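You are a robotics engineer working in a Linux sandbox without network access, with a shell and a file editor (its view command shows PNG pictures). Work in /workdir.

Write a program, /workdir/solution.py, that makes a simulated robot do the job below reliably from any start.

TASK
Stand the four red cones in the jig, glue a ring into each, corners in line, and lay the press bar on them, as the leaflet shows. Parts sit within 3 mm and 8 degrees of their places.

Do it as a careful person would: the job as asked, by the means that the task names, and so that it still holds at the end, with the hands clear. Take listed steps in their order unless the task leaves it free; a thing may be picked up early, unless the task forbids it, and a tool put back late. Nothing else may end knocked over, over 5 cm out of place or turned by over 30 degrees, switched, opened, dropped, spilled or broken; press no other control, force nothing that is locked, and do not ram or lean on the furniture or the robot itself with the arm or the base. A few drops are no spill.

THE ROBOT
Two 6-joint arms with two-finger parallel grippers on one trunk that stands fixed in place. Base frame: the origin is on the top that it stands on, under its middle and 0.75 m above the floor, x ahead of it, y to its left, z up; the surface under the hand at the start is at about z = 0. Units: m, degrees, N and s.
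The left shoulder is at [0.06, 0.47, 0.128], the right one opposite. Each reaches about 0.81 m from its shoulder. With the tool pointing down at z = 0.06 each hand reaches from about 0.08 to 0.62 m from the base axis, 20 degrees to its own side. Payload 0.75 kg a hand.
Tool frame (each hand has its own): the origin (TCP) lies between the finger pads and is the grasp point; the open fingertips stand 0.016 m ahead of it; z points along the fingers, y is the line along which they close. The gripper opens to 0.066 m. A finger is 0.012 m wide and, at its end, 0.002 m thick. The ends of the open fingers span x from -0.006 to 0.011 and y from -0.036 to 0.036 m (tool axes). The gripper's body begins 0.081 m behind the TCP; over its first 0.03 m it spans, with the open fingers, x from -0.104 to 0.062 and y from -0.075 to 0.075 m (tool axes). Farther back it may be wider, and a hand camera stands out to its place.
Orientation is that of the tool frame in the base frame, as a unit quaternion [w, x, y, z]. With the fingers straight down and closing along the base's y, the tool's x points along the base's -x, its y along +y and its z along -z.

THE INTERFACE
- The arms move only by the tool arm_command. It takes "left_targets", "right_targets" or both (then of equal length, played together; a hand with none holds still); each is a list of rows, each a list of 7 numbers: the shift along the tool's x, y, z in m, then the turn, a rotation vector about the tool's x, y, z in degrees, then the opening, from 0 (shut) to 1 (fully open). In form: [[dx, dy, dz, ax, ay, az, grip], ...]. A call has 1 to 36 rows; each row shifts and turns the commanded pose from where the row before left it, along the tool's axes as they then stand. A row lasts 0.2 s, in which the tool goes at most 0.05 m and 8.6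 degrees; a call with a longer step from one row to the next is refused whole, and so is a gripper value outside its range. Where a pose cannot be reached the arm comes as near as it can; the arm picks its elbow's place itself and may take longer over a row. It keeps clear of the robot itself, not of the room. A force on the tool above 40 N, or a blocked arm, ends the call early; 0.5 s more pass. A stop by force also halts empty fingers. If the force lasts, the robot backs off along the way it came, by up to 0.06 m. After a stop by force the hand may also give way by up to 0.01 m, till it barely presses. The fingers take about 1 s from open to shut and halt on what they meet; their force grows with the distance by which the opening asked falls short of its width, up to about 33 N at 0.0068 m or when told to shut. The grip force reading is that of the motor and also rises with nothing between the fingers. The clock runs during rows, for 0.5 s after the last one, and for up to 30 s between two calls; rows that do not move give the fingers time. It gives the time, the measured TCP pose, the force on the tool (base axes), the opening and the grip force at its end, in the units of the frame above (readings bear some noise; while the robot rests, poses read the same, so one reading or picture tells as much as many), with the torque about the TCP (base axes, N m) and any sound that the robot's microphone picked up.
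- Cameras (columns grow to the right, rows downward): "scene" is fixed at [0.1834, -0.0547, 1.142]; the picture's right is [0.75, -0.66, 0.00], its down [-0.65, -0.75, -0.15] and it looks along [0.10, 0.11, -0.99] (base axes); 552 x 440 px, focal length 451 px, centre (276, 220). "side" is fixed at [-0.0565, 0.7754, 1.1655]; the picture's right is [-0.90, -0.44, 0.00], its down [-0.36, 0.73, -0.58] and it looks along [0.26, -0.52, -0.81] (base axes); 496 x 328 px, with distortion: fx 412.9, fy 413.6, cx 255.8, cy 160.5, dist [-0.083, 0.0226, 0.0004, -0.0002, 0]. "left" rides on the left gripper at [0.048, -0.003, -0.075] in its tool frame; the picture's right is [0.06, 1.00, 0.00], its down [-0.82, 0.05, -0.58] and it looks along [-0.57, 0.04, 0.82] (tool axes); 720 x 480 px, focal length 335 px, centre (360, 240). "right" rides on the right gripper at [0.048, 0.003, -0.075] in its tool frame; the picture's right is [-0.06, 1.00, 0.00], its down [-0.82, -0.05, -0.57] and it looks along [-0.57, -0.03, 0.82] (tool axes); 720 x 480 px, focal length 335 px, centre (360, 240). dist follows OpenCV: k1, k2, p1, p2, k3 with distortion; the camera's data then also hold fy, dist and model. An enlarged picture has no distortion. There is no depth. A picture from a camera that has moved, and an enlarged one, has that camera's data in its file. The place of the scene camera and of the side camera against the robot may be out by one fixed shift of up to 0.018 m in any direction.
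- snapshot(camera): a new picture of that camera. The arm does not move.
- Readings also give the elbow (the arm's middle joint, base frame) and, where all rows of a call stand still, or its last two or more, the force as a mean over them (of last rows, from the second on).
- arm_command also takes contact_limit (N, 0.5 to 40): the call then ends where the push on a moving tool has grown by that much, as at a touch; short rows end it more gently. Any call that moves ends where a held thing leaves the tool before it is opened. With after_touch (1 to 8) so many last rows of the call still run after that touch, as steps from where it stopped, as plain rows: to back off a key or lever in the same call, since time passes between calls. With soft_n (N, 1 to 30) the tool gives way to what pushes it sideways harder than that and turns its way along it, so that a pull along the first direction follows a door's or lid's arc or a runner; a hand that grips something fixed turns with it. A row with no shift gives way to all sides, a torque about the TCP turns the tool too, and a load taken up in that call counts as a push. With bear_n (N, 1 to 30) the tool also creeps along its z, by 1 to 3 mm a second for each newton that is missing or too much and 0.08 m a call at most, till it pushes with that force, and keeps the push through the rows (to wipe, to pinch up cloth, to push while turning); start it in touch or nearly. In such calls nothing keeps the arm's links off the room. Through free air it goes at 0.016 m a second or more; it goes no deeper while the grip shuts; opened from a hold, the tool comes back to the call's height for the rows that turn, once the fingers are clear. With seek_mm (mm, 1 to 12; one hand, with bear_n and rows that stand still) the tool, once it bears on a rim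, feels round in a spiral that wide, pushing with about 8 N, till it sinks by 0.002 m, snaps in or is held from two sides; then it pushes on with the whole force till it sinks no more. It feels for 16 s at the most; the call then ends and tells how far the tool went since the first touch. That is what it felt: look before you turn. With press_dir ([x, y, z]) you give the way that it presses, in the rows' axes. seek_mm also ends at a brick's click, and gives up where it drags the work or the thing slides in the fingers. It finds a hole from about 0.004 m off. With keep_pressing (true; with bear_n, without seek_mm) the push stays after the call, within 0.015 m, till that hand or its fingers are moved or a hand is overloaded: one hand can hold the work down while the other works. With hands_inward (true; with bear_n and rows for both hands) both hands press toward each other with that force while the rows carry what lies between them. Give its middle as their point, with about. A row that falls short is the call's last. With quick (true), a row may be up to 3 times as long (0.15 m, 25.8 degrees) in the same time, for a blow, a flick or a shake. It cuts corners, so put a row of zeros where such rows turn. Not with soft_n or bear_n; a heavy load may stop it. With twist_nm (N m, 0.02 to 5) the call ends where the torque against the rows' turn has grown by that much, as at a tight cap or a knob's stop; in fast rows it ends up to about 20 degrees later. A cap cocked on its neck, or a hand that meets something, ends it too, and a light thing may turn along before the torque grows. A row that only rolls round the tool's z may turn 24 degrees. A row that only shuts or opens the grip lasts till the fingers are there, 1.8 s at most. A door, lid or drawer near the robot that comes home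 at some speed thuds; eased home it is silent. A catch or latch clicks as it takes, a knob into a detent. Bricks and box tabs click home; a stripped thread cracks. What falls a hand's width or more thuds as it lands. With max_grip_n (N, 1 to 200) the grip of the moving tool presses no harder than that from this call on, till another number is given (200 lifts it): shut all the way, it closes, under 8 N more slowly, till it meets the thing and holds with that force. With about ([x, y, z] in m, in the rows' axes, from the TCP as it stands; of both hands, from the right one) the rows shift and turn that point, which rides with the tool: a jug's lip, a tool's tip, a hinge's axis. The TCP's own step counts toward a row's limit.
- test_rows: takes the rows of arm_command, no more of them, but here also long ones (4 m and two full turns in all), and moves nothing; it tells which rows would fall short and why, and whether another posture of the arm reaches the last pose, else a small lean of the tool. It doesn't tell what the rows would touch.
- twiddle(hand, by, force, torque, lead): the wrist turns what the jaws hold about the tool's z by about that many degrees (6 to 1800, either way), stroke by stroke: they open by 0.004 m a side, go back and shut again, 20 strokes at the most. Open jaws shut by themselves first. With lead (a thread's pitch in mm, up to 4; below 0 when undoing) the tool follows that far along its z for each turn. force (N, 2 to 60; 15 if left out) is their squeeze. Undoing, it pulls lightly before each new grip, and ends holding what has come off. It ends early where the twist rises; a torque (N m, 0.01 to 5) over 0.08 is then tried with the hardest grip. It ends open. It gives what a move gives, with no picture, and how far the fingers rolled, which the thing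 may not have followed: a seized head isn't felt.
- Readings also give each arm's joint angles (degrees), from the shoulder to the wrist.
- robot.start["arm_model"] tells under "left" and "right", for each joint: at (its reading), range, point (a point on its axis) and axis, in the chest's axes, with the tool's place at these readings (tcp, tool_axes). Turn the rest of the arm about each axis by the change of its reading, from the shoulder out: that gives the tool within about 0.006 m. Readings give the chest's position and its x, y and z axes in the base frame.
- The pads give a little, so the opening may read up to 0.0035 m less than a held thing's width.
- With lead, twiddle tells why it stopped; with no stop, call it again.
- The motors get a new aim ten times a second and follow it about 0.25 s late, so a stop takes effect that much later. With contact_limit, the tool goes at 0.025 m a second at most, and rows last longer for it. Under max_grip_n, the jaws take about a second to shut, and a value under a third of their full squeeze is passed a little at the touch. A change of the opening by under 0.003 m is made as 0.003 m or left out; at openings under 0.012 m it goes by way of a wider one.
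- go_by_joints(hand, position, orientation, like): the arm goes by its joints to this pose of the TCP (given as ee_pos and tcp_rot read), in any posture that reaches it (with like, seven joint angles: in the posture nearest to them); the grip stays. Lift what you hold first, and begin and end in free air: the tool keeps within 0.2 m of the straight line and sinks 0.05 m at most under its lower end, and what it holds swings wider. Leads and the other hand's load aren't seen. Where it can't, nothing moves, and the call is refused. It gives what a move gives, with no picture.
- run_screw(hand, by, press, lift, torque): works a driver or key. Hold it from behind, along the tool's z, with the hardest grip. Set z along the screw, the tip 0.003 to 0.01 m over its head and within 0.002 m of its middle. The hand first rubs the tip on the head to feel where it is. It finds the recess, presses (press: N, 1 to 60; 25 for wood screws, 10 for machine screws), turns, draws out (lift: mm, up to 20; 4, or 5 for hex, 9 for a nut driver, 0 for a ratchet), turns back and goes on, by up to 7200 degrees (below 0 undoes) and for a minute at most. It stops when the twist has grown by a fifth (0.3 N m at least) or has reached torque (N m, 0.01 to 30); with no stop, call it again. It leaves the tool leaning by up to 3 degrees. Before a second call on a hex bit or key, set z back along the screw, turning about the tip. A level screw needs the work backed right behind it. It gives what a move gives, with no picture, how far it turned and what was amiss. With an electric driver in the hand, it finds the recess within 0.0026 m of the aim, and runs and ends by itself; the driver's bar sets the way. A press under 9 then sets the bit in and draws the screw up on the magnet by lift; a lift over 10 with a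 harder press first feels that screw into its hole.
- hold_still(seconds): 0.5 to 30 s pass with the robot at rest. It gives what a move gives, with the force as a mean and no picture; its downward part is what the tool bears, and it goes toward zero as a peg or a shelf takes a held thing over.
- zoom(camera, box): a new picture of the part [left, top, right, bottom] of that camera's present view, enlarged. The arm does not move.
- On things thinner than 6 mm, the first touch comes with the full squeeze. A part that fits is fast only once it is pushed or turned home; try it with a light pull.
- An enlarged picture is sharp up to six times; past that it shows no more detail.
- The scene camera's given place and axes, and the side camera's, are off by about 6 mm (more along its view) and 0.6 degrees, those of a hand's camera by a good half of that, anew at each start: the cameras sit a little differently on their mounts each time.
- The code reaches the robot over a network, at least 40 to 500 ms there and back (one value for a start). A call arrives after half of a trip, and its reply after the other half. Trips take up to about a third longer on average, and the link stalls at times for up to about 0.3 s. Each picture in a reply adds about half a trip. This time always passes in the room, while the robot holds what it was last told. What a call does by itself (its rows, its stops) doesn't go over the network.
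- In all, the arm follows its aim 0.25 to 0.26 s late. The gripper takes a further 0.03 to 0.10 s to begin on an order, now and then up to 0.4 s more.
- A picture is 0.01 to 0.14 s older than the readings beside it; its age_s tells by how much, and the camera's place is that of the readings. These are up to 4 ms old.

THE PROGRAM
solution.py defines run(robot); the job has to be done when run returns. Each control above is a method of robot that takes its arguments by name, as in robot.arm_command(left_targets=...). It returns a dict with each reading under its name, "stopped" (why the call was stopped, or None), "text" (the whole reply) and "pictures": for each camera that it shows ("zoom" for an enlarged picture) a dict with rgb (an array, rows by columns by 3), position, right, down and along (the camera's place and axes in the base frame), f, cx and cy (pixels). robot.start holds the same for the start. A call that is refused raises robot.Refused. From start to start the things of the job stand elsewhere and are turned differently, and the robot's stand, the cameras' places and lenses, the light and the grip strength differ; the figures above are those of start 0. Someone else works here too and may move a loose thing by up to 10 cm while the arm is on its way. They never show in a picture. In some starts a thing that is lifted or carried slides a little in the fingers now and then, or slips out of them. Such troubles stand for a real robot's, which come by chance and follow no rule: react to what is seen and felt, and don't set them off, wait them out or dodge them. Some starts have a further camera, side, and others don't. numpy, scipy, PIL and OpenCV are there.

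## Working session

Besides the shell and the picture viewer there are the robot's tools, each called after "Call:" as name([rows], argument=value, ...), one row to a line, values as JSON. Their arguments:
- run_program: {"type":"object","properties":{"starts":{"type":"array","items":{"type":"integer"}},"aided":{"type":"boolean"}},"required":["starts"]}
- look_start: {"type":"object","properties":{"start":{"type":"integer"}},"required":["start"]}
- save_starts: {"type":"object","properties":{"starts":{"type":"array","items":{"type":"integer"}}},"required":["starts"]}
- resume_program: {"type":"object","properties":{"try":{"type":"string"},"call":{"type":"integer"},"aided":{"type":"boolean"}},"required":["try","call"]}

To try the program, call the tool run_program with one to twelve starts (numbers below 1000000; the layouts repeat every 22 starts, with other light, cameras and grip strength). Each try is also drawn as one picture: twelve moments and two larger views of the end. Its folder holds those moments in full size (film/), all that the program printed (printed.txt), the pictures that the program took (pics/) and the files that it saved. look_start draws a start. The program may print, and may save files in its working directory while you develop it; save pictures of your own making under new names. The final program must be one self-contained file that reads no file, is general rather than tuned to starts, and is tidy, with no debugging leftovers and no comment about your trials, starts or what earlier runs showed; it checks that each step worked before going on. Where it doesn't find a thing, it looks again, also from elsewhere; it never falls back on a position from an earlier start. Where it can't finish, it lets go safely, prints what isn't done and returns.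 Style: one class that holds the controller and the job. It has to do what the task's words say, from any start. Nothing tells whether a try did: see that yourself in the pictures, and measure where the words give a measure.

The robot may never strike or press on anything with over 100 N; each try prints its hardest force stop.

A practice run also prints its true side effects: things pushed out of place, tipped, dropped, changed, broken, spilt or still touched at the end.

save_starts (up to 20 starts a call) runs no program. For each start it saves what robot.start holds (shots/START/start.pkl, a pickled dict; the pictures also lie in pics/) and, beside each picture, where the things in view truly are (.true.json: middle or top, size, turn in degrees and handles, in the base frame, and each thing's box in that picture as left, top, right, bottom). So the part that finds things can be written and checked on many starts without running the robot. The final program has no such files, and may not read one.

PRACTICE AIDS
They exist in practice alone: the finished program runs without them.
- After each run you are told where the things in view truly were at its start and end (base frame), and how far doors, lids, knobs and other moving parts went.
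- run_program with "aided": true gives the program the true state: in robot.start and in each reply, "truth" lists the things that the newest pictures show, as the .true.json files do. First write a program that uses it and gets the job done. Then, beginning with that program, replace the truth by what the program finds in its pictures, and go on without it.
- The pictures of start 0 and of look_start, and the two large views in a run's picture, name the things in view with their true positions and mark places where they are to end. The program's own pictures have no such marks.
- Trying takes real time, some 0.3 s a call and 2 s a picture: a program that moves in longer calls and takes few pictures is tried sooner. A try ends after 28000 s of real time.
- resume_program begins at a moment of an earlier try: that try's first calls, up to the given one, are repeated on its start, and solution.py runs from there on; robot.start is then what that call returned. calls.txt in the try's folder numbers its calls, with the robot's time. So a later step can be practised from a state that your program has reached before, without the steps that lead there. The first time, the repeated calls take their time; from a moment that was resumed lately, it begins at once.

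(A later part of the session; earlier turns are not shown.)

```bash
cd /workdir && cat src/g_job.py
```

```text
    # ------------------------------------------------------------ finding things

    def park(self, *hands):
        for hand in hands:
            if abs(self.joints(hand) - PARKED).max() > 5:
                self.swing(hand, PARKED)
            if self.arms[hand].adrift:
                self.realign(hand)

    def check_seat(self, name, socket, seat):
        """Counts a part as seated if it has been seen close enough to its seat; tells whether."""
        miss = inv(seat) @ self.nodes[name].local
        if norm(miss[:3, 3]) > 0.004 or norm(rotvec(miss)) > 7:
            return False
        self.set_node(name, "jig", seat, spread(0.3, 0.3, 0.5, 0.4, 0.4, 0.4))
        self.seated[label_of(name), socket] = name
        if label_of(name) == "ring" and self.last_let_go > self.fresh_until[socket] + 5:
            self.unglued.append(socket)
        return True

    def search_seats(self, view, label):
        """Looks for the missing parts of a kind in their seats, where they may have fallen."""
        for socket in range(KINDS[label].count):
            ready = label != "ring" or ("cone", socket) in self.seated
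            if ready and self.missing(label) and (label, socket) not in self.seated:
                name, seat = self.missing(label)[0], seats_of(label, socket)[0]
                self.set_node(name, "jig", seat, spread(3, 3, 5, 3, 3, 2))
                if not self.observe(self.close_up(name) if view.source == "scene" else view, name):
                    del self.nodes[name]
                elif not self.check_seat(name, socket, seat):
                    self.hand_over(name, None, spread(3, 3, 3, 3, 3, 3))

    def close_up(self, name):
        return self.zoom("scene", carry(self.place(name), kind_of(name).balls[:, :3]))

    def review(self, view):
        """Forgets the loose things that have gone from their places and looks for all missing."""
        if "jig" in self.nodes:
            self.observe(view, "jig")
        for name in self.loose() if view.source == "scene" else ():
            self.add_doubt(name, 0.01 * self.nodes[name].wander)
            if not self.observe(view, name) and self.observe(self.close_up(name), name) is False:
                self.forget(name)
        for label in KINDS:
            self.discover(view, label)
            if label in self.strayed and label in SEAT_HEIGHT:
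                self.search_seats(view, label)

    def survey(self):
        """Looks with the scene camera, then from above with the hands', till all is found."""
        self.review(self.snapshot("scene"))
        if self.missing(*KINDS):
            self.park(*SIDE)
            self.review(self.snapshot("scene"))
        for hand, spot, yaw in LOOKOUTS:
            lookout = pose(spot, tool_axes(yaw, -15))
            if self.missing(*KINDS) and self.strain(hand, [lookout]) < np.inf:
                self.travel(hand, lookout)
                self.review(self.snapshot(hand))
                self.review(self.snapshot("scene"))
                self.park(hand)
        if self.missing("jig"):
            raise RuntimeError("the jig isn't to be found")

    def calibrate_arm(self, hand):
        """Finds how the arm's readings are out, from the bench as its camera sees it."""
        side = SIDE[hand]
        for spot, yaw, pitch in (((-0.03, 0.22, 0.24), -70, -5), ((0, 0.3, 0.2), 10, -25)):
            spot = self.place("jig")[:3, 3] + np.multiply(spot, [1, side, 1])
            self.travel(hand, pose(spot, tool_axes(yaw * side, pitch)))
            view = self.snapshot(hand)
            for name in self.things():
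                self.observe(view, name)
        self.park(hand)

    # ------------------------------------------------------------ taking hold

    def way_in(self, hand, name, grasp):
        """The cost of bringing the open hand round a thing and of lifting it."""
        tool = self.place(name) @ grasp
        if tool[2, 2] > -0.2 or lowest_point(fingertips(FULL_OPENING), tool) < 0.002:
            return np.inf
        return self.strain(hand, [tool @ pose(-STAND_OFF * Z), tool, raised(tool, 0.03)], (name, "bench"))

    def best_grasp(self, label, onward):
        """The easiest way to take a loose thing of a kind; onward adds the cost of what follows.

        One that has fallen onto the jig is in the way, and goes first.
        """
        grip, options, names = GRIPS[label], [], self.loose(label)
        names = [name for name in names if (abs(self.seen_from("jig", name)[:2, 3]) < (0.05, 0.2)).all()] or names
        for hand, (awkward, style) in itertools.product(SIDE, grip.grasps):
            ways = []
            for name, (cost, yaw) in itertools.product(names, grip.turns):
                grasp = spin(yaw * Z) @ style
                cost += awkward + self.way_in(hand, name, grasp)
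                if cost < np.inf:
                    cost += self.effort(hand, self.place(name) @ grasp)
                    ways.append(Record(cost=cost, hand=hand, name=name, grasp=grasp))
            options += sorted(ways, key=lambda way: way.cost)[:2]
        best = Record(cost=np.inf)
        for way in sorted(options, key=lambda way: way.cost):
            if way.cost < best.cost:
                way.cost += onward(way.hand, way.name, way.grasp)
                best = min(best, way, key=lambda way: way.cost)
        if best.cost == np.inf:
            raise RuntimeError(f"neither hand has a way to take a {label}" if names else f"found no {label}")
        return best.hand, best.name, best.grasp

    def effort(self, hand, tool):
        """A cost of a tool pose that takes long to reach or is far from the arm's easiest posture."""
        joints = self.posture(hand, tool)
        moves = abs(joints - self.joints(hand)).max() + abs(self.joints(other_hand(hand)) - PARKED).max()
        return 0.1 * abs(joints - PARKED).sum() + 0.3 * moves

    def reach_for(self, hand, name, grasp):
        """Brings the open hand round a thing, looking at it all the way in.

        Tells whether that worked: if the thing turns out to lie otherwise, the hand draws back.
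        """
        aim = first = self.place(name) @ grasp
        limit = self.way_in(hand, name, grasp) + 150
        alike = [spin(yaw * Z) @ grasp for _, yaw in GRIPS[label_of(name)].turns]
        self.travel(hand, aim @ pose(-STAND_OFF * Z))
        for step in range(3):
            seen = self.sees(hand, name) if step else self.sees(hand, name, "jig")
            grasp = min(alike, key=lambda option: norm(rotvec(inv(first) @ self.place(name) @ option)))
            change = to_twist(inv(aim) @ self.place(name) @ grasp)
            if not seen or norm(change[:3]) > 20 or norm(change[3:]) > (12 if step else 25) \
                    or self.way_in(hand, name, grasp) > limit:
                break
            aim = self.place(name) @ grasp
            if step == 0:
                self.glide(hand, aim @ pose(-0.032 * Z), speed=0.7)
            elif norm((self.place(hand) - aim)[:3, 3]) > 0.0022:
                self.settle(hand, aim, 2, tries=2)
            if step > 1 or step == 1 and self.time_left() < 22:
                return True
        if step:
            self.glide(hand, aim @ pose(-STAND_OFF * Z))
        if not seen:
            self.forget(name)
            self.discover(self.snapshot(hand), label_of(name))
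            if name not in self.nodes:
                self.survey()
        return False

    def is_upright(self, name):
        return self.place(name)[2, 2] > 0.95

    def home_of(self, name):
        """Where a thing belongs, from the jig: where it was taken up, unless it has been put back."""
        here = levelled(self.place(name), kind_of(name).rests[0])
        return self.homes.get(name, inv(self.place("jig")) @ here)

    def pick(self, label, onward):
        """Grips a thing of a kind and lifts it; gives the hand."""
        grip = GRIPS[label]
        for hand in SIDE:
            self.set_grip(hand, grip.opening)
        for _ in range(5):
            hand, name, grasp = self.best_grasp(label, onward)
            self.park(other_hand(hand))
            if self.reach_for(hand, name, grasp):
                break
        else:
            raise RuntimeError(f"the {name} doesn't stay in one place")
        arm = self.arms[hand]
        self.set_grip(hand, 0, max_grip_n=grip.force)
        if not grip.widths[0] < arm.width < grip.widths[1]:
            self.add_doubt(name, self.nodes[name].wander)
            raise RuntimeError(f"the fingers missed the {name}")
        arm.load, arm.grasp, self.homes[name] = name, self.seen_from(name, hand), self.home_of(name)
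        self.hand_over(name, hand, spread(2, 2, 2, 1.5, 1.5, 1.5))
        self.glide(hand, raised(self.place(hand), 0.03), speed=0.7)
        if not self.sees(hand, name):
            raise RuntimeError(f"the {name} doesn't show in the hand")
        return hand

    # ------------------------------------------------------------ setting down

    def best_seat(self, hand, name, grasp, socket):
        """The cost of the easiest seat for a thing held so, and that seat."""
        label, options = label_of(name), []
        grip, touched = GRIPS[label], (name, self.seated.get(("cone", socket)))
        for seat in seats_of(label, socket):
            tools = [raised(self.place("jig") @ seat, height) @ grasp
                     for height in np.linspace(grip.hover, grip.release, 3)]
            cost = self.strain(hand, tools, touched)
            if cost < np.inf:
                cost += self.way_back(hand, tools[-1], touched)[0] + self.effort(hand, tools[0])
            options.append((cost, seat))
        return min(options, key=lambda option: option[0])

    def fetch(self, label, socket):
        """Takes a thing of a kind; gives the hand and the seat to which it is to go."""
        hand = self.pick(label, lambda *way: self.best_seat(*way, socket)[0])
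        name, held = self.load_of(hand)
        cost, seat = self.best_seat(hand, name, inv(held), socket)
        if cost == np.inf:
            raise RuntimeError(f"the {name} can't be brought to its seat as it is held")
        return hand, seat

    def tool_for(self, hand, seat, height):
        """The tool pose that holds the hand's load at a height above a pose on the jig."""
        return raised(self.place("jig") @ seat, height) @ inv(self.load_of(hand)[1])

    def look_at_load(self, hand):
        """The hand's camera looks, and the scene camera at the nozzle and at the bar's holes."""
        name = self.arms[hand].load
        if not self.sees(hand, name, "jig", *self.things("cone")):
            raise RuntimeError(f"the {name} doesn't show in the hand")
        for point in carry(self.place(name), CLOSE_UPS.get(name, np.zeros((0, 3)))):
            self.look_closely("scene", point, 0.08, "jig", *self.things("cone"), name)

    def hover(self, hand, seat, height):
        self.travel(hand, self.tool_for(hand, seat, height))
        self.look_at_load(hand)

    def bring(self, hand, seat, height, within):
        """Moves the load to a height above a pose on the jig, till it is seen there."""
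        for _ in range(4):
            self.settle(hand, self.tool_for(hand, seat, height), within)
            self.look_at_load(hand)
            if self.miss(hand, self.tool_for(hand, seat, height)) < within + 1.5:
                break

    def way_back(self, hand, tool, touched):
        """The cost of the easiest way for the open hand to draw back, and that way."""
        ways = []
        for swing in (0, 15, -15, 30, -30):
            swung = pose(tool[:3, 3], turn(swing * Z) @ tool[:3, :3])
            way = between(tool, swung @ pose(-WITHDRAWAL * Z), 3)
            ways.append((self.strain(hand, way, touched) + abs(swing), way))
        return min(ways, key=lambda way: way[0])

    def let_go(self, hand, *touched):
        """Opens the hand and plans its way out; fingers that are caught in something rise first."""
        arm = self.arms[hand]
        opening, arm.load = arm.opening, None
        self.set_grip(hand, opening)
        for _ in range(4):
            if arm.width < opening - 0.003:
                self.set_grip(hand, max(arm.width - 0.003, 0))
                self.glide(hand, raised(self.place(hand), 0.003), speed=0.2)
                self.set_grip(hand, opening)
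        arm.way_out = self.way_back(hand, self.place(hand), touched)[1]

    def release(self, hand, socket, seat):
        """Lets the load drop into its seat, draws back and checks that it sits there."""
        name, self.last_let_go = self.arms[hand].load, self.clock
        self.set_node(name, "jig", seat, spread(2, 2, 3, 2, 2, 2))
        try:
            self.let_go(hand, name, self.seated.get(("cone", socket)))
            self.glide(hand, *self.arms[hand].way_out)
            if not (self.sees(hand, name, "jig", *self.seated.values()) and self.check_seat(name, socket, seat)):
                raise RuntimeError(f"the {name} doesn't sit right")
        finally:
            if name not in self.seated.values():
                self.forget(name)

    def best_rest(self, hand, name, grasp, home, planned):
        """The cost of the easiest way to set a thing down at or near its home, and its pose then.

        One that has turned in the fingers since the planned grasp may have to land a little askew.
        """
        parts, home, best = kind_of(name).parts, self.place("jig") @ home, (np.inf, None)
        shifts = [(0, 0), *itertools.product((0.025, 0.05, 0.1, 0.15), range(0, 360, 45))]
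        for (reach, bearing), yaw, way in itertools.product(
                shifts, sorted(range(-180, 180, 15), key=abs), (grasp, *between(grasp, planned, 2))):
            cost = 20000 * reach + 10 * min(abs(yaw), 60) + 40 * norm(rotvec(inv(grasp) @ way))
            if cost < best[0]:
                place = pose(home[:3, 3] + reach * turn(bearing * Z)[:, 0], turn(yaw * Z) @ home[:3, :3])
                place = place @ way @ inv(grasp)
                place = raised(place, lowest_point(parts, home) - lowest_point(parts, place))
                cost += self.strain(hand, [raised(place, height) @ grasp for height in (0.03, 0)],
                                    ["bench"], (name, inv(grasp)))
                if cost < best[0]:
                    cost += self.way_back(hand, place @ grasp, (name, "bench"))[0] / 4
                    best = min(best, (cost, inv(self.place("jig")) @ place), key=lambda option: option[0])
        return best

    def carry_home(self, hand):
        """Takes the load to above the place where it is to be set down; gives that place."""
        name, planned = self.arms[hand].load, self.arms[hand].grasp
        for step in range(3):
            cost, place = self.best_rest(hand, name, inv(self.load_of(hand)[1]), self.homes[name], planned)
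            if cost == np.inf:
                raise RuntimeError(f"there is no room to set the {name} down")
            if not step or self.miss(hand, self.tool_for(hand, place, 0.03)) > 30:
                self.travel(hand, self.tool_for(hand, place, 0.03))
                self.sees(hand, name, "jig")
            else:
                break
        return place

    def set_down(self, hand, place):
        name = self.arms[hand].load
        self.settle(hand, self.tool_for(hand, place, -0.001), 4, tries=2)
        del self.homes[name]
        self.set_on_bench(name, self.place(name), kind_of(name).rests[0], 4)
        self.let_go(hand, name, "bench")

    # ------------------------------------------------------------ the steps

    def prepare(self):
        for hand in SIDE:
            self.calibrate_camera(hand)
        self.park(*SIDE)
        self.survey()
        for hand in SIDE:
            self.calibrate_arm(hand)
        self.calibrated = True

    def stand_cone(self, socket):
        hand, seat = self.fetch("cone", socket)
        self.hover(hand, seat, GRIPS["cone"].hover)
        self.bring(hand, seat, 0.03, 3)
        self.settle(hand, self.tool_for(hand, seat, GRIPS["cone"].release), 2.5, tries=3)
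        self.release(hand, socket, seat)

    def best_bead(self, hand, socket, grasp):
        """The cost of the easiest way to draw the nozzle along a seat, and the bottle's poses.

        The nozzle points at the middle of the stretch, so that it leans clear of the rim.
        """
        best, cone = (np.inf, None), self.seated["cone", socket]
        for tilt, yaw, roll in itertools.product((25, 35, 45, 55), range(0, 360, 30), range(-50, 51, 25)):
            cost, span = (tilt - 25) ** 2 / 6, 120 if tilt < 50 else 90
            axes = tool_axes(yaw, tilt, roll - heading(grasp[:3, 2]))
            bead = [pose(glue_spot(socket, yaw + k), axes) @ inv(NOZZLE) for k in range(-span, span + 1, 30)]
            tools = [raised(self.place("jig") @ dab, height) @ grasp for height in (0.04, 0) for dab in bead[::2]]
            if cost < best[0] and self.posture(hand, tools[0]) is not None:
                cost += self.effort(hand, tools[0]) + self.strain(hand, tools, [cone], ("bottle", inv(grasp)))
                best = min(best, (cost, bead), key=lambda option: option[0])
        return best

    def lay_bead(self, hand, socket, depth):
        """Draws the nozzle round most of a cone's seat, aimed a depth below it."""
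        cost, bead = self.best_bead(hand, socket, inv(self.load_of(hand)[1]))
        if cost == np.inf:
            raise RuntimeError("the nozzle can't be brought to the seat")
        inward = (SOCKET_Y[socket] * Y - carry(bead[0], NOZZLE[:3, 3])) * [1, 1, 0]
        first = pose(0.002 * inward / norm(inward)) @ bead[0]
        self.hover(hand, bead[len(bead) // 2], 0.03)
        self.bring(hand, first, 0.013, 2)
        self.settle(hand, self.tool_for(hand, first, 0), 2.5, 0.3, tries=2)
        self.glide(hand, *(self.tool_for(hand, dab, -depth) for dab in bead[1:]), speed=0.17, pressing=True)
        self.fresh_until[socket] = self.clock + OPEN_TIME
        self.arms[hand].way_out = [raised(self.place(hand), 0.035)]

    def glue_on(self, socket):
        """The area, in square mm, of the glue that shows on a cone's seat."""
        cone = self.seated["cone", socket]
        view = self.look_closely("scene", self.place(cone)[:3, 3], 0.05, cone)
        corners = np.array([glue_spot(socket, direction) for direction in range(30, 391, 60)])
        middle = np.vstack([np.linspace(a, b, 32, endpoint=False) for a, b in zip(corners, corners[1:])])
        outward = (middle - SOCKET_Y[socket] * Y) * [1, 1, 0] / 0.0275
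        seat = middle + np.arange(-4, 4.1)[:, None, None] / 1000 * outward
        return look_up(colour_map(view, "white"), pixel_of(view, carry(self.place("jig"), seat))).sum()

    def put_glue(self, socket):
        hand = self.pick("bottle", lambda hand, _, grasp: self.best_bead(hand, socket, grasp)[0])
        for depth in (0.001, 0.003, 0.005):
            self.lay_bead(hand, socket, depth)
            place = self.carry_home(hand)
            if self.glue_on(socket) > 150:
                return self.set_down(hand, place)
        raise RuntimeError("no glue shows on the seat")

    def time_left(self):
        """The seconds for which glue that waits for its ring is still fresh."""
        return min((until - self.clock for socket, until in enumerate(self.fresh_until)
                    if until > self.clock and ("ring", socket) not in self.seated), default=np.inf)

    def check_fresh(self, socket, needed):
        if self.clock + needed > self.fresh_until[socket]:
            raise RuntimeError("the glue would be dry before the ring is in")

    def glue_ring(self, socket):
        """Puts glue on a cone's seat and sets a ring into it while the glue is fresh."""
        if not self.loose("ring"):
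            raise RuntimeError("found no ring")
        self.put_glue(socket)
        hand, seat = self.fetch("ring", socket)
        self.check_fresh(socket, 6)
        self.hover(hand, seat, GRIPS["ring"].hover)
        if self.time_left() > 9:
            self.bring(hand, seat, 0.02, 4)
        bite = 0.016 - lowest_point(fingertips(self.arms[hand].width), inv(self.load_of(hand)[1]))
        self.settle(hand, self.tool_for(hand, seat, bite + 0.003), 2, 0.3, tries=2)
        self.check_fresh(socket, 0)
        self.release(hand, socket, seat)

    def stand_bottle(self):
        hand = self.pick("bottle", lambda hand, name, grasp:
                         self.best_rest(hand, name, grasp, self.home_of(name), grasp)[0])
        self.set_down(hand, self.carry_home(hand))
        self.park(hand)

    def hole_misses(self):
        """Where the underside of each of the bar's holes is from the top of its pin."""
        holes = carry(self.seen_from("jig", "bar"), HOLES)
        return holes - np.sign(holes[:, 1:2]) * PIN_Y * Y - PIN_TOP * Z

    def lay_bar(self):
        hand, seat = self.fetch("bar", 0)
        level = PIN_TOP - SEAT_HEIGHT["bar"] - HOLES[0, 2]
        self.hover(hand, seat, GRIPS["bar"].hover)
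        self.bring(hand, seat, level + 0.012, 2)
        for _ in range(8):
            for _ in range(10):
                self.glide(hand, self.tool_for(hand, seat, level + 0.005), speed=0.3)
                if norm(self.hole_misses()[:, :2], axis=1).max() < 0.0012:
                    break
            self.look_at_load(hand)
            if norm(self.hole_misses()[:, :2], axis=1).max() < 0.0018:
                self.glide(hand, self.tool_for(hand, seat, level - 0.008), speed=0.2)
                self.add_doubt("bar", spread(1.5, 0.3, 0.5, 1, 1, 2))
                self.look_at_load(hand)
                if self.hole_misses()[:, 2].max() < -0.003:
                    break
        else:
            raise RuntimeError("the bar doesn't go onto the pins")
        self.glide(hand, self.tool_for(hand, seat, GRIPS["bar"].release), speed=0.2)
        self.release(hand, 0, seat)

    # ------------------------------------------------------------ the job

    def left_to_do(self):
        """The steps that aren't done, in their order, each with what it is called."""
        cones = [(f"stand a cone in socket {socket + 1}", partial(self.stand_cone, socket))
                 for socket in range(4) if ("cone", socket) not in self.seated]
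        rings = [(f"glue a ring into cone {socket + 1}", partial(self.glue_ring, socket))
                 for socket in RING_ORDER if ("ring", socket) not in self.seated]
        bar = [("lay the press bar on the rings", self.lay_bar)] * (("bar", 0) not in self.seated)
        fallen = "bottle" not in self.nodes or not self.is_upright("bottle")
        bottle = [("stand the glue bottle in its place", self.stand_bottle)] * fallen
        return cones + (bottle + rings + bar if rings else bar + bottle)

    def recover(self):
        """Draws the hands back from whatever they were at, sets down what they hold and parks them."""
        self.take_readings(self.robot.hold_still(seconds=1.0))
        for hand, arm in self.arms.items():
            if arm.load:
                self.glide(hand, raised(self.place(hand), 0.05))
                self.set_down(hand, self.carry_home(hand))
            elif arm.grip == 0 or self.gaps(hand, self.joints(hand)).min() < MARGIN:
                self.let_go(hand, *self.things(), "bench")
        self.park(*SIDE)

    def attempt(self, action):
        """Tells whether an action went through."""
        try:
            action()
        except (RuntimeError, self.robot.Refused) as trouble:
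            print("Trouble:", trouble)
            return False
        return True

    def next_step(self):
        """Looks at the bench and takes the first step that is left."""
        if not self.calibrated:
            self.prepare()
        self.survey()
        for _, step in self.left_to_do()[:1]:
            step()

    def work(self):
        self.take_readings(self.robot.hold_still(seconds=0.5))
        troubles = 0
        while self.left_to_do() and troubles < MOST_TROUBLES:
            if not self.attempt(self.next_step):
                troubles += 1
                any(self.attempt(self.recover) for _ in range(3))
        any(self.attempt(self.recover) for _ in range(3))
        for step, _ in self.left_to_do():
            print("Not done:", step)
        for socket in self.unglued:
            print(f"Not done: the ring of cone {socket + 1} fell in where there was no fresh glue")


def run(robot):
    Assembly(robot).work()
```

```bash
cd /workdir && sed -n 290,325p src/f_core.py; echo ------; cat dev/harness.py; echo ------; cat dev/tum.py; echo -----; cat dev/samples.py; echo ----; cat dev/drop.py; echo; cat dev/x12.py
```

```text
        view = self.zoom(camera, point + block(*[(-span, span)] * 2, [0]))
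        for name in names:
            self.observe(view, name)
        return view

    def play_of(self, label, lying):
        """How far, as a twist of its own, a thing of a kind may be from where it seems to rest."""
        into = adjoint(inv(lying.place))
        return into @ (ON_BENCH + (label in self.strayed) * LEANING) @ into.T

    def match_spot(self, camera, label, lying, spot):
        """The best fit, in an enlarged picture, of a thing that rests with its patch at a spot."""
        sort, into = KINDS[label], adjoint(inv(lying.place))
        span = 1.2 * norm(carry(lying.place, sort.balls[:, :3]), axis=1).max()
        view = self.zoom(camera, spot + block((-span, span), (-span, span), [0]))
        blockers, fits = self.blockers(view, None), []
        doubt = self.play_of(label, lying) + into @ spread(0.6, 0.6, 0, 0, 0, 10) @ into.T
        for yaw in lying.headings:
            guess = inv(view.frame) @ pose(spot * [1, 1, 0], turn(yaw * Z)) @ lying.place
            fits.append(fit_model(view, sort.parts, guess, doubt, blockers, tries=0))
            if len(fits) >= 4 and max(fit.share for fit in fits) > sort.usual and label not in self.strayed:
                break
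        best = max(fits, key=lambda fit: fit.merit * (fit.count >= 20))
        best.lying = lying
        return best

    def set_on_bench(self, name, place, lying, looseness):
        """Believes a thing to rest at about a place, as flat as it can lie."""
        into = adjoint(inv(lying.place))
        doubt = spread(0.2, 0.2, looseness, looseness, looseness, 0.3)
        self.set_node(name, None, levelled(place, lying), into @ doubt @ into.T,
                      self.play_of(label_of(name), lying))

    def is_free(self, view, spot):
        """Whether no known thing, and no part of the robot, lies on the line of sight to a spot."""
        models = [(kind_of(name).parts, self.place(name)) for name in self.things()] + self.stands()
------
# ================= development harness (not part of the final program)
import time, pickle, traceback, copy, os
np.set_printoptions(precision=2, suppress=True, linewidth=200)
LOG = open('log.txt', 'w')
def P(*a):
    print(*a, file=LOG, flush=True)
def overlay(view, items, blockers=()):
    im = np.clip(255 * (view.rgb[..., ::-1] * 0.8) ** 0.8, 0, 255).astype(np.uint8).copy()
    for parts, rel, bl, col in items:
        e = visible_edges(view, parts, rel, bl, 3)
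        for u in project(view, carry(rel, e.points)): cv2.circle(im, (int(u[0]), int(u[1])), 0, col, -1)
    return im
class Counting:
    def __init__(s, robot):
        s.robot = robot; s.start = robot.start; s.Refused = robot.Refused; s.n = 0; s.t = robot.start.get('time_s', 0); s.truth = robot.start.get('truth'); s.last = robot.start
    def __getattr__(s, k):
        f = getattr(s.robot, k)
        def g(**kw):
            r = f(**kw); s.n += 1; s.t = r.get('time_s', s.t); s.last = r
            if r.get('truth'): s.truth = r['truth']
            if r.get('stopped'): P('   STOP', r['stopped'], '|', r['text'][:600].replace('\n', ' / '))
            elif k == 'arm_command':
                extra = [l for l in r['text'].split('\n') if not any(w in l.split(':')[0] for w in ('left_', 'right_', 'chest', 'time_s'))]
                if extra and extra != getattr(Counting, 'seen', None): Counting.seen = extra; P('   TEXT', extra)
            return r
        return g
CEN = {'cone': (0, 0, -.0495), 'ring': (0, 0, .008), 'bottle': (0, 0, .054), 'bar': (0, 0, .024)}
class Dev(Assembly):
    def __init__(s, robot):
        s.robot = robot
        if 'scene' in robot.start.get('pictures', {}) and robot.start.get('time_s', 1) < .5: super().__init__(robot)
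    def tag(s): return f'[{s.robot.n} {s.robot.t:.0f}s]'
    def absorb(s, camera, name, fit, wanted=True):
        before = s.seen_from(camera, name); odd = s.weigh(camera, name, fit)[2]
        ok = super().absorb(camera, name, fit, wanted)
        msg = ''
        k = name.split()[0]
        if s.robot.truth and k in CEN:
            c = carry(s.place(name), CEN[k]); T = [t for t in s.robot.truth if k in t['name']]
            if T:
                b = min(T, key=lambda t: norm(c - t['centre'])); msg = f"truth err {(c - b['centre']) * 1e3} yaw {b['yaw']} tilt {b['tilt']}"
        P(s.tag(), ' fit', camera[:5], name, f'sh {fit.share:.2f} n {fit.count} odd {odd:.0f} d', to_twist(inv(before) @ s.seen_from(camera, name)).round(1), 'local', to_twist(s.nodes[name].local).round(1) if s.nodes[name].parent else '', msg, '' if ok else 'REFUSED')
        return ok
    def observe(s, view, name, wanted=False):
        r = super().observe(view, name, wanted)
        if r is False: P(s.tag(), ' MISS', view.camera, name)
        view.drawn = getattr(view, 'drawn', []) + [(kind_of(name).parts, s.seen_from(view.camera, name), s.blockers(view, name), (0, 255, 0) if r else (0, 0, 255))]
        cv2.imwrite(f'o{view.n:03d}_{view.source}.jpg', overlay(view, view.drawn))
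        return r
    def view_of(s, camera, picture):
        v = super().view_of(camera, picture); v.n = s.robot.n
        if camera in SIDE: P(s.tag(), ' creep', to_twist(inv(s.arms[camera].tool) @ camera_pose(picture) @ inv(CAMERA_MOUNT[camera])))
        return v
    def match_spot(s, camera, label, lying, spot):
        f = super().match_spot(camera, label, lying, spot); P(s.tag(), ' spot', camera, label, lying.height, spot[:2] * 1e3, f'{f.share:.2f} {f.count} m {f.merit:.2f}'); return f
    def play(s, hand, path, speed, pressing=False):
        a = s.arms[hand]; lean = a.lean.copy(); q0 = s.joints(hand)
        super().play(hand, path, speed, pressing)
        e = s.joints(hand) - path[-1]; T = chain(hand, path[-1])[-1]
        P(s.tag(), hand[0], 'q', s.joints(hand).round(0), 'dq', (path[-1] - q0).round(1), 'e', e.round(2), 'flip', ((a.lean - lean) / 2).astype(int), 'mm', ((chain(hand, s.joints(hand))[-1] - T)[:3, 3] * 1e3).round(1), f'w {a.width * 1e3:.1f}')
    def set_grip(s, hand, opening, **kw):
        n = s.robot.n; super().set_grip(hand, opening, **kw)
        if n != s.robot.n: P(s.tag(), 'grip', hand, opening, kw, s.arms[hand].width, s.robot.last[hand + '_finger_force'])
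    def route(s, hand, start, goal):
        t = time.process_time(); p = super().route(hand, start, goal)
        P(s.tag(), ' route', len(p), f'gap {s.gaps(hand, p, load=s.load_of(hand)).min() * 1e3:.0f} cpu {time.process_time() - t:.1f}'); return p
    def best_bead(s, hand, socket, grasp):
        t = time.process_time(); c, d = super().best_bead(hand, socket, grasp); B = d[0] if d else np.eye(4); P(s.tag(), f' bead {hand[0]} s{socket} c{c:.0f} az{heading(B[:,2]):.0f} t{angle_between(B[:3,2],-Z):.0f} h{heading((B@grasp)[:,2]):.0f} cpu {time.process_time() - t:.1f}'); return c, d
    def best_rest(s, hand, name, grasp, home, planned):
        t = time.process_time(); c, p = super().best_rest(hand, name, grasp, home, planned); P(s.tag(), f' rest {name} c{c:.0f}', None if p is None else to_twist(inv(home) @ p).round(), 'turned', to_twist(inv(planned) @ grasp).round(), f'cpu {time.process_time() - t:.1f}'); return c, p
    def check_fresh(s, socket, needed):
        P(s.tag(), f' AGE s{socket} {s.clock - s.fresh_until[socket] + OPEN_TIME:.1f} needed {needed}'); super().check_fresh(socket, needed)
    def check_seat(s, name, socket, seat):
        m = to_twist(inv(seat) @ s.nodes[name].local); r = super().check_seat(name, socket, seat); P(s.tag(), ' SEAT', name, socket, m.round(1), r); return r
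    def forget(s, name):
        P(s.tag(), ' FORGET', name); super().forget(name)
    def attempt(s, action):
        def g():
            try: action()
            except (RuntimeError, s.robot.Refused) as e: P(s.tag(), '!! TROUBLE', e); raise
        return super().attempt(g)
    def best_grasp(s, label, onward):
        t = time.process_time(); h, n, g = super().best_grasp(label, onward); T = s.place(n) @ g
        P(s.tag(), ' grasp', h, n, s.place(n)[:3, 3] * 1e3, f'head {heading(-T[:,0] if T[2,2] < -.99 else T[:,2]):.0f} slant {angle_between(T[:3,2],-Z):.0f} cpu {time.process_time() - t:.1f}'); return h, n, g
    def glue_on(s, k):
        d = super().glue_on(k); P(s.tag(), f' GLUE {k} area {d:.0f} pic {s.robot.n}'); return d
    def hole_misses(s):
        m = super().hole_misses(); t = (m * 1e3).round(1).tolist()
        if t != getattr(Dev, 'hm', None): Dev.hm = t; P(s.tag(), ' HOLES', t)
        return m
    def glide(s, hand, *tools, **kw):
        super().glide(hand, *tools, **kw); L = s.arms[hand].load
        if L and 'jig' in s.nodes:
            F = s.seen_from('jig', L) @ (NOZZLE if L == 'bottle' else np.eye(4)); k = 0 if L == 'bar' else SOCKET_Y[np.argmin(abs(SOCKET_Y - F[1, 3]))]
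            P(s.tag(), ' AT', L, (F[:3, 3] - [0, k, SEAT_HEIGHT.get(label_of(L), .1165)]) * 1e3, 'rot', rotvec(F), f'miss {s.miss(hand, tools[-1]):.1f} F', s.robot.last.get(hand + '_wrist_force'))
    def checkpoint(s, label):
        pickle.dump({k: v for k, v in s.__dict__.items() if k != 'robot'}, open(f'cp_{label}.pkl', 'wb')); P(s.tag(), 'CHECKPOINT', label, 'call', s.robot.n)
        P('   offsets', {h: a.offsets for h, a in s.arms.items()})
    def restore(s, path):
        s.__dict__.update(pickle.load(open(path, 'rb')))
        st = path.split('_start')[1].split('/')[0]
        s.robot.start = {**s.robot.start, 'pictures': {c: {**__import__('json').load(open(f'{os.path.dirname(path)}/pics/000_{c}.json')), 'rgb': cv2.imread(f'{os.path.dirname(path)}/pics/000_{c}.png')} for c in ('scene', 'left', 'right')}} if not hasattr(s, 'lenses') else s.robot.start
        if not hasattr(s, 'lenses'): s.lenses = {c: lens_of(p) for c, p in s.robot.start['pictures'].items()}
        for a in s.arms.values(): a.opening = getattr(a, 'opening', .066); a.adrift = getattr(a, 'adrift', False)
        if 'left_ee_pos' in s.robot.start: s.take_readings(s.robot.start)
for _n in [n for n in ('prepare', 'pick', 'stand_cone', 'lay_bead', 'glue_ring', 'lay_bar', 'recover', 'set_down', 'stand_bottle') if hasattr(Assembly, n)]:
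    def _wrap(_n=_n):
        def f(s, *a, **k):
            P(s.tag(), '==', _n, [x for x in a if isinstance(x, (str, int))])
            r = getattr(Assembly, _n)(s, *a, **k)
            if _n not in ('set_down', 'lay_bead'): s.checkpoint(f'{s.robot.n:03d}_{_n}')
            return r
        setattr(Dev, _n, f)
    _wrap()
def run(robot):
    job = Dev(Counting(robot))
    try: main(job)
    except Exception: P(traceback.format_exc()); print(traceback.format_exc()[-400:])
    P(job.tag(), 'END cpu', time.process_time())
def main(job): job.work()
------
exec(open('/workdir/dev/samples.py').read())
CEN = {'cone': (0, 0, -.0495), 'ring': (0, 0, .008), 'bottle': (0, 0, .054), 'bar': (0, 0, .024)}
def restore(state):
    J = Assembly.__new__(Assembly); J.__dict__.update(state); return J
def tumbles(*rolls):
    return [turn(yaw * Z) @ turn(tilt * Y) @ turn(roll * Z) for tilt in range(0, 181, 30) for roll in rolls
            for yaw in np.linspace(0, 360, round(1 + 11 * np.sin(np.radians(tilt))), endpoint=False)]
TUM = dict(cone=(tumbles(0, 30), [(0, 0, -.03)]), ring=(tumbles(0, 30), [(0, 0, .01)]), bottle=(tumbles(0, 90), [(0, 0, .075), (0, 0, .025)]),
           bar=([turn(yaw * Z) @ turn(roll * Y) for yaw in range(-90, 90, 15) for roll in (0, 105, -105)], [(0, 0, .038)]))
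def first_stage(J, view, label, spot):
    sort, blockers, fits = KINDS[label], J.blockers(view, None), []
    ray = [on_plane(view, pixel_of(view, spot), h)[0] for h in np.arange(0.01, 0.2, 0.005)]
    ray = [p for p in ray if J.is_free(view, p)]
    if not ray: return []
    for R, patch in itertools.product(*TUM[label]):
        patch = np.array(patch); h = -lowest_point(sort.parts, pose(rotation=R) @ pose(-patch))
        p = next((p for p in ray if p[2] > h - .003), ray[-1])
        guess = inv(view.frame) @ pose(p, R) @ pose(-patch)
        into = adjoint(pose(patch)); doubt = into @ spread(13, 13, 13, 11, 11, 11) @ into.T
        f = fit_once(view, sort.parts, guess, doubt, blockers, guess, 2.5)
        if f.count: f.doubt = inv(f.information + inv(doubt)); fits.append(f)
    return fits
def desc(label, F, S):
    return f"err {(carry(F, CEN[label]) - S['truth']['centre']) * 1e3} tilt {angle_between(F[:3, 2], Z):.0f}/{S['truth']['tilt']}"
def views_of(S):
    J = restore(S['scene'][0]); vs = J.view_of('scene', S['zoom'])
    h, st, pic = S['hand']; J = restore(st); return J, [vs, J.view_of(h, pic)]
if __name__ == '__main__' and sys.argv[0].endswith('tum.py'):
  out = {}
  for S in samples(sys.argv[1]):
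    if 'hand' not in S or len(sys.argv) > 2 and S['id'] not in sys.argv[2:]: continue
    label = sys.argv[1]; sort = KINDS[label]; J, views = views_of(S)
    for v in views:
        t = time.process_time()
        spots = colour_spots(v, sort.colour, max(.02, S['truth']['centre'][2]), sort.radius)
        if not len(spots): print(S['id'], v.source, 'no spot'); continue
        spot = min(spots, key=lambda p: norm(p[:2] - S['truth']['centre'][:2]))
        fits = first_stage(J, v, label, spot); out[S['id'], v.source == 'scene'] = fits
        if not fits: print(S['id'], v.source, 'no fit'); continue
        f = max(fits, key=lambda f: f.merit * f.count)
        print(S['id'], v.source[:5], f'spot {norm(spot[:2] - S["truth"]["centre"][:2]) * 1e3:.0f} sh {f.share:.2f} n {f.count} m {f.merit:.2f}', desc(label, v.frame @ f.relative, S), f'cpu {time.process_time() - t:.1f}', flush=True)
  pickle.dump(out, open(f'/tmp/first_{label}.pkl', 'wb'))
-----
exec(open('/workdir/dev/off.py').read())
import types
class U(pickle.Unpickler):
    def find_class(s, m, n): return super().find_class(m, n)
def samples(label=None, runs='04[2-9]'):
    for f in sorted(glob.glob(f'/workdir/runs/{runs}_start*/sample_*.pkl')):
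        S = pickle.load(open(f, 'rb')); S['file'] = f; S['id'] = f.split('/')[-2].split('start')[1] + '.' + f.split('_')[-1][:-4]
        if label is None or label_of(S['name']) == label: yield S
if __name__ == '__main__' and sys.argv[0].endswith('samples.py'):
    ims = []
    for S in samples(sys.argv[1]):
        im = cv2.resize(S['zoom']['rgb'][..., ::-1], None, fx=float(sys.argv[2]), fy=float(sys.argv[2]), interpolation=cv2.INTER_AREA).copy()
        cv2.putText(im, f"{S['id']} t{S['truth']['tilt']}", (3, 16), 0, .5, (0, 0, 255), 2); ims.append(im)
    grid(ims, int(sys.argv[3]))
----
# ---- test drops: the harness opens the fingers somewhere along a carry
RNG = np.random.default_rng(int(time.time() * 1000) % 100000 + os.getpid())
Dev.armed = None      # share of the next loaded swing at which the fingers open
_swing = Dev.swing
def swing(s, hand, goal):
    a = s.arms[hand]
    if a.load and s.wants_drop(a.load):
        out = s.line(hand, *a.way_out); way = s.route(hand, out[-1], goal)
        path = np.vstack([out, way]); n = len(paced(hand, path, GRIPS[label_of(a.load)].pace))
        s.armed = max(1, int(RNG.uniform(.08, 1) * n))
    _swing(s, hand, goal)
Dev.swing = swing
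_send = Dev.send
def send(s, hand, rows, **kw):
    a = s.arms[hand]
    if s.armed is not None and a.load:
        if s.armed >= len(rows) and len(rows) == 36: s.armed -= 36
        else:
            k = min(s.armed, len(rows) - 1); s.armed = None
            rows = [list(r) for r in rows[:k + 2]]
            for r in rows[k:]: r[6] = 1.0
            s.take_readings(s.robot.arm_command(**{hand + '_targets': rows})); s.restart_command(hand); a.grip = 1.0; a.opening = FULL_OPENING
            name = a.load; s.dropped = (name, s.place(name)); P(s.tag(), ' DROP', name, s.place(name)[:3, 3] * 1e3, 'tilt', round(angle_between(s.place(name)[:3, 2], Z)))
            s.slipped(hand) if hasattr(s, 'slipped') else None
            a.load, s.last_let_go = None, s.clock
            s.forget(name); raise RuntimeError(f"the {name} slipped out of the fingers")
    _send(s, hand, rows, **kw)
Dev.send = send

# ---- test drops: the harness opens the fingers somewhere along a carry
RNG = np.random.default_rng(int(time.time() * 1000) % 100000 + os.getpid())
Dev.armed = None      # share of the next loaded swing at which the fingers open
_swing = Dev.swing
def swing(s, hand, goal):
    a = s.arms[hand]
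    if a.load and s.wants_drop(a.load):
        out = s.line(hand, *a.way_out); way = s.route(hand, out[-1], goal)
        path = np.vstack([out, way]); n = len(paced(hand, path, GRIPS[label_of(a.load)].pace))
        s.armed = max(1, int(RNG.uniform(.08, 1) * n))
    _swing(s, hand, goal)
Dev.swing = swing
_send = Dev.send
def send(s, hand, rows, **kw):
    a = s.arms[hand]
    if s.armed is not None and a.load:
        if s.armed >= len(rows) and len(rows) == 36: s.armed -= 36
        else:
            k = min(s.armed, len(rows) - 1); s.armed = None
            rows = [list(r) for r in rows[:k + 2]]
            for r in rows[k:]: r[6] = 1.0
            s.take_readings(s.robot.arm_command(**{hand + '_targets': rows})); s.restart_command(hand); a.grip = 1.0; a.opening = FULL_OPENING
            name = a.load; s.dropped = (name, s.place(name)); P(s.tag(), ' DROP', name, s.place(name)[:3, 3] * 1e3, 'tilt', round(angle_between(s.place(name)[:3, 2], Z)))
            s.slipped(hand) if hasattr(s, 'slipped') else None
            a.load, s.last_let_go = None, s.clock
            s.forget(name); raise RuntimeError(f"the {name} slipped out of the fingers")
    _send(s, hand, rows, **kw)
Dev.send = send
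def main(job):
    job.wants_drop = lambda name: False
    job.take_readings(job.robot.hold_still(seconds=0.5)); job.prepare()
    n = [0]
    def sample(action, when=lambda name: True):
        job.dropped = None; job.wants_drop = when
        before = [t for t in job.robot.truth]
        job.attempt(action); job.wants_drop = lambda name: False
        any(job.attempt(job.recover) for _ in range(2))
        if not job.dropped: return
        name, F = job.dropped; pics = {}
        r = job.robot.snapshot(camera='scene'); pics['scene'] = r['pictures']['scene']
        k = label_of(name); T = [t for t in job.robot.truth if k in t['name']]
        known = [carry(job.place(o), CEN[k]) for o in job.things(k)] + [c for kk, c in lost if kk == k]
        T = [t for t in T if all(norm(c - t['centre']) > .015 for c in known)]
        if not T: P('LANDED', name, 'not in view'); return
        t = min(T, key=lambda t: norm(np.array(t['centre']) - F[:3, 3])); c = np.array(t['centre']); lost.append((k, c))
        P('LANDED', n[0], name, 'from', (F[:3, 3] * 1e3).round(), 'at', (c * 1e3).round(), 'on jig', (carry(inv(job.place('jig')), c) * 1e3).round(), 'tilt', t['tilt'], 'yaw', t['yaw'])
        state = lambda: copy.deepcopy({k: v for k, v in job.__dict__.items() if k not in ('robot', 'wants_drop')})
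        S = dict(name=name, truth=t, all=job.robot.truth, fell=F, scene=(state(), pics['scene']))
        span = .27 if k == 'bar' else .11
        job.zoom('scene', c + block((-span, span), (-span, span), [0])); S['zoom'] = job.robot.last['pictures']['zoom']
        opts = [(job.strain(h, [L]) + (job.effort(h, L) if job.posture(h, L) is not None else 0), h, L) for h in SIDE for yaw in range(-90, 91, 30) for pitch in (-25, -10, 10)
                for L in [pose(c, tool_axes(yaw, pitch) ) @ pose(-CAMERA_MOUNT[h][:3, 3] - .27 * CAMERA_MOUNT[h][:3, 2] + [.0, 0, 0]) @ pose((0.04, 0, 0))]]
        cost, h, L = min(opts, key=lambda o: o[0])
        if cost < np.inf and job.attempt(lambda: job.travel(h, L)):
            v = job.snapshot(h); pic = job.robot.last['pictures'][h]; job.observe(v, 'jig'); S['hand'] = (h, state(), pic)
            job.attempt(lambda: job.park(h))
        pickle.dump(S, open(f'sample_{n[0]}.pkl', 'wb')); n[0] += 1
    lost = []
    if RNG.random() < .35:
        job.attempt(lambda: job.stand_cone(0))
        for k in (1, 2, 3): sample(lambda: job.stand_cone(k))
    else:
        for k in range(4):
            if not job.attempt(lambda: job.stand_cone(k)): return
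        def ring(k):
            hand, seat = job.fetch('ring', k); job.hover(hand, seat, GRIPS['ring'].hover)
        def bottle():
            k = int(RNG.integers(4)); hand = job.pick("bottle", lambda hand, _, grasp: job.best_bead(hand, k, grasp)[0])
            job.hover(hand, job.best_bead(hand, k, inv(job.load_of(hand)[1]))[1][4], .03)
        sample(bottle)
        for k in (3, 1, 0, 2): sample(lambda: ring(k))
    def bar():
        hand, seat = job.fetch('bar', 0); job.hover(hand, seat, GRIPS['bar'].hover)
    sample(bar)
def _cp(s, label): pass
Dev.checkpoint = _cp
```

```bash
cd /workdir && cat dev/ed.py; echo -----; cat dev/lib.py; echo -----; cat dev/off.py; echo ----; cat dev/det.py; echo ----; cat dev/dry.py; cat mk.sh; cat lg; ls runs/042_start0 | head -50; ls -d runs/042*
```

```text
def sub(f,a,b,n=1):
    f=f if '/' in f else [x for x in __import__('glob').glob('/workdir/src/*.py') if x.split('/')[-1][0]==f][0]
    s=open(f).read(); assert s.count(a)>=1,(f,a); open(f,'w').write(s.replace(a,b) if n==0 else s.replace(a,b,n))
def cut(f,a,b,new):
    """replace from the start of a up to (not including) b"""
    f=f if '/' in f else [x for x in __import__('glob').glob('/workdir/src/*.py') if x.split('/')[-1][0]==f][0]
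    s=open(f).read(); i=s.index(a); j=s.index(b,i+len(a)) if b else len(s); open(f,'w').write(s[:i]+new+s[j:])
-----
import glob,json,pickle,os,sys
_src=''.join(open(f).read() for f in sorted(glob.glob('/workdir/src/*.py')));open('/tmp/all.py','w').write(_src);exec(compile(_src,'/tmp/all.py','exec'))
np.set_printoptions(precision=2, suppress=True, linewidth=170)
def load(f):
    c=json.load(open(f[:-4]+'.json'));c['rgb']=cv2.imread(f)[...,::-1].copy();return c
def overlay(view,items,sc=1,blockers=()):
    im=np.clip(255*(view.rgb[...,::-1]*0.8)**0.8,0,255).astype(np.uint8);im=cv2.resize(im,None,fx=sc,fy=sc,interpolation=cv2.INTER_CUBIC)
    for parts,rel in items:
        e=visible_edges(view,parts,rel,blockers,3)
        for u in project(view,carry(rel,e.points)): cv2.circle(im,(int(u[0]*sc),int(u[1]*sc)),0,(0,255,0),-1)
    return im
def grid(ims,cols,out='/workdir/v/a.png'):
    H=max(i.shape[0] for i in ims);W=max(i.shape[1] for i in ims);M=np.zeros((-(-len(ims)//cols)*H,cols*W,3),np.uint8)
    for k,i in enumerate(ims): M[k//cols*H:k//cols*H+i.shape[0],k%cols*W:k%cols*W+i.shape[1]]=i
    cv2.imwrite(out,M)
-----
exec(open('/workdir/dev/lib.py').read())
import time
def truth_of(st):
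    T={}
    for f in glob.glob(f'shots/{st}/pics/*true.json'):
        for t in json.load(open(f))['things']: T[(t['name'],*t['centre'])]=t
    return list(T.values())
def job_of(st):
    S=pickle.load(open(f'shots/{st}/start.pkl','rb'));J=Assembly(Record(start=S));n={}
    T=truth_of(st);c=np.array([t['centre'] for t in T if 'cone' in t['name']])
    J.set_on_bench('jig',pose((c[:,0].min()+.013,c[:,1].min()-.308,0)),KINDS["jig"].rests[0],1)
    for t in T:
        k=[k for k in KINDS if k in t['name']]
        if not k: continue
        k=k[0];name=J.missing(k)[0]
        if k=='cone':
            R=turn((t['yaw']-90)*Z)@turn(71.3*Y);F=pose(t['centre']+R[:,2]*.0495,R)
        else: F=pose([*t['centre'][:2],0],turn((t['yaw']-(0 if k=='bottle' else 90))*Z))
        J.set_on_bench(name,F,KINDS[k].rests[0],1)
    for h in SIDE: J.arms[h].reading=PARKED.copy()
    return J
def seated(st):
    J=job_of(st)
    for k,n in enumerate(J.things('cone')): J.set_node(n,'jig',pose((0,SOCKET_Y[k],SEAT_HEIGHT["cone"])),SLACK); J.seated['cone',k]=n
    return J
----
exec(open('/workdir/dev/lib.py').read())
import time
def truth_of(st):
    T={}
    for f in glob.glob(f'shots/{st}/pics/*true.json'):
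        for t in json.load(open(f))['things']: T[(t['name'],*t['centre'])]=t
    return list(T.values())
CEN={'cone':(0,0,-.0495),'ring':(0,0,.008),'bottle':(0,0,.054),'bar':(0,0,.024)}
for st in map(int,sys.argv[1:]):
    S=pickle.load(open(f'shots/{st}/start.pkl','rb'))
    def zoom(camera,box):
        p=dict(S['pictures'][camera]);H,W=p['rgb'].shape[:2];k=W/(box[2]-box[0])
        p['rgb']=cv2.warpAffine(p['rgb'],np.array([[k,0,-box[0]*k+.5*k-.5],[0,k,-box[1]*k+.5*k-.5]]),(W,H),flags=cv2.INTER_CUBIC)
        p['f']*=k;p['cx']=(p['cx']-box[0])*k;p['cy']=(p['cy']-box[1])*k;return {'pictures':{'zoom':p}}
    J=Assembly(Record(start=S,zoom=zoom));t=time.time();log=[]
    ms=J.match_spot
    def m2(camera,label,lying,spot):
        f=ms(camera,label,lying,spot);log.append(f"{label[0:2]}{f.share:.2f}");return f
    J.match_spot=m2
    v=J.view_of('scene',S['pictures']['scene'])
    for k in KINDS: J.discover(v,k)
    T=truth_of(st);out=[]
    for n in J.things():
        if n=='jig': continue
        k=n.split()[0];c=carry(J.place(n),CEN[k]);b=min([t for t in T if k in t['name']],key=lambda t:norm(c-t['centre']))
        ye=wrap(heading(J.place(n)[:,1])-b['yaw']-(90 if k=='bottle' else 0),60 if k=='ring' else 180)
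        out.append(f'{norm(c-b["centre"])*1e3:.0f}/{ye:.0f}')
    print(st,len(J.things()),f'{time.time()-t:.1f}s',to_twist(J.place('jig'))[2:5],' '.join(out),'|',' '.join(log))
----
exec(open('/workdir/dev/off.py').read())
PLAY[:] = 0
class Fake:
    class Refused(Exception): pass
    def __init__(s, trip): s.t = 0; s.trip = trip; s.cpu = time.process_time(); s.calls = 0
    def tick(s, dt):
        now = time.process_time(); s.t += dt + now - s.cpu; s.cpu = now; s.calls += 1
    def reply(s):
        r = dict(time_s=s.t, stopped=None, text='')
        for h, a in s.J.arms.items():
            T = a.commanded_tool; x, y, z, w = Rotation.from_matrix(T[:3, :3]).as_quat()
            q = solve_arm(h, T)
            r.update({h + '_tcp_rot': [w, x, y, z], h + '_ee_pos': T[:3, 3], h + '_joint angles': np.insert(q * joint_signs(h), 2, 0), h + '_gripper_width': s.width[h]})
        return r
    def arm_command(s, left_targets=None, right_targets=None, **kw):
        h, rows = ('left', left_targets) if left_targets else ('right', right_targets)
        g = rows[-1][6]; w = g * .066 if g else {15: .055, 19: .021, 12: .057, 200: .0218}[kw.get('max_grip_n', s.force)]
        s.force = kw.get('max_grip_n', s.force)
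        s.tick(.2 * len(rows) + .5 + s.trip + (1.0 if abs(w - s.width[h]) > .003 else 0)); s.width[h] = w
        return s.reply()
    def hold_still(s, seconds): s.tick(seconds + s.trip); return s.reply()
class Dry(Assembly):
    def sees(s, hand, name, *others): s.robot.tick(1.5 * s.robot.trip + .25); return True
    def look_closely(s, *a): s.robot.tick(1.5 * s.robot.trip + .25)
    def glue_on(s, k): s.robot.tick(1.5 * s.robot.trip + .25); return 999
    def survey(s): s.robot.tick(2)
    def check_fresh(s, socket, needed):
        if not needed: s.ages.append(round(s.clock - s.fresh_until[socket] + OPEN_TIME))
    def route(s, hand, start, goal):
        t = time.process_time(); p = super().route(hand, start, goal); t = time.process_time() - t
        L = s.load_of(hand); T = chain(hand, p)[-1][:, :3, 3]; a, b = T[0], T[-1]; d = (b - a)[:2]
        k = np.clip((T - a)[:, :2] @ d / (d @ d + 1e-9), 0, 1)
        s.routes.append(Record(load=label_of(L[0]) if L else 'empty', rows=len(paced(hand, p, 1.2)), cpu=t, gap=s.gaps(hand, p, load=L).min() * 1e3, top=T[:, 2].max() * 1e3,
                               over=((abs(carry(inv(s.place('jig')), T[1:])[:, :2] - [.07, 0]) < [.12, .24]).all(1) * norm(np.diff(T, axis=0), axis=1)).sum() * 1e3, length=norm(np.diff(T, axis=0), axis=1).sum() * 1e3, side=norm((T - a)[:, :2] - k[:, None] * d, axis=1).max() * 1e3))
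        if s.cases is not None: s.cases.append((pickle.dumps({k: v for k, v in s.__dict__.items() if k not in ('robot', 'cases', 'routes')}), hand, start, goal))
        return p
def dry(st, trip=.15, cases=None):
    J = job_of(st); J.__class__ = Dry; R = J.robot = Fake(trip); R.J = J; R.force = 15; R.width = {h: .066 for h in SIDE}
    J.calibrated = True; J.ages = []; J.routes = []; J.cases = cases
    for h, a in J.arms.items(): a.reading = PARKED.copy(); a.tool = chain(h, PARKED)[-1]; J.restart_command(h)
    return J
def stats(routes):
    for k in ('empty', 'cone', 'bottle', 'ring', 'bar'):
        r = [x for x in routes if x.load == k]
        if r: print(f'  {k:6s} n {len(r):3d}', ' '.join(f"{f} {np.mean([getattr(x, f) for x in r]):.{f == 'cpu':d}f}/{(min if f == 'gap' else max)(getattr(x, f) for x in r):.{f == 'cpu':d}f}" for f in ('rows', 'cpu', 'gap', 'top', 'side', 'over', 'length')))
if __name__ == '__main__' and sys.argv[0].endswith('dry.py'):
    allr, cases = [], []
    for st in map(int, sys.argv[3:]):
        J = dry(st, float(sys.argv[2]), cases); t = time.process_time(); J.work(); allr += J.routes
        print(st, f'time {J.clock:.0f} calls {J.robot.calls} cpu {time.process_time() - t:.0f} ages', J.ages, flush=True)
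    stats(allr); pickle.dump(cases, open(sys.argv[1], 'wb'))
#!/bin/bash
# mk.sh final | mk.sh [experiment.py]
cd /workdir
if [ "$1" = final ]; then cat src/*.py > solution.py; else cat src/*.py dev/harness.py $1 > solution.py; fi
python3 -c "import ast;ast.parse(open('solution.py').read())"
#!/bin/bash
# lg run [width]
grep -v -e creep -e TEXT /workdir/runs/$1/log.txt | sed -e 's/  */ /g' -e 's/\[ /[/g' -e 's/ \]/]/g' | cut -c1-${2:-170}
calls.txt
film
film.png
log.txt
o022_left.jpg
o024_left.jpg
o027_right.jpg
o029_right.jpg
o032_left.jpg
o034_left.jpg
o037_left.jpg
o040_left.jpg
o042_left.jpg
o044_left.jpg
o046_left.jpg
o050_left.jpg
o052_left.jpg
o054_left.jpg
o057_left.jpg
o061_left.jpg
o063_left.jpg
o065_left.jpg
o069_left.jpg
o071_left.jpg
o073_left.jpg
o075_left.jpg
o078_left.jpg
o080_left.jpg
o082_left.jpg
o086_left.jpg
o088_left.jpg
o090_left.jpg
o092_left.jpg
o095_left.jpg
o097_left.jpg
o099_left.jpg
o103_left.jpg
o106_right.jpg
o108_right.jpg
o111_right.jpg
o114_right.jpg
o120_right.jpg
o122_right.jpg
o124_right.jpg
o127_right.jpg
o134_left.jpg
o137_right.jpg
o139_right.jpg
o141_right.jpg
o144_right.jpg
runs/042_start0
runs/042_start1
runs/042_start10
runs/042_start13
runs/042_start2
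runs/042_start3
runs/042_start4
runs/042_start5
runs/042_start6
runs/042_start7
runs/042_start8
runs/042_start9
```

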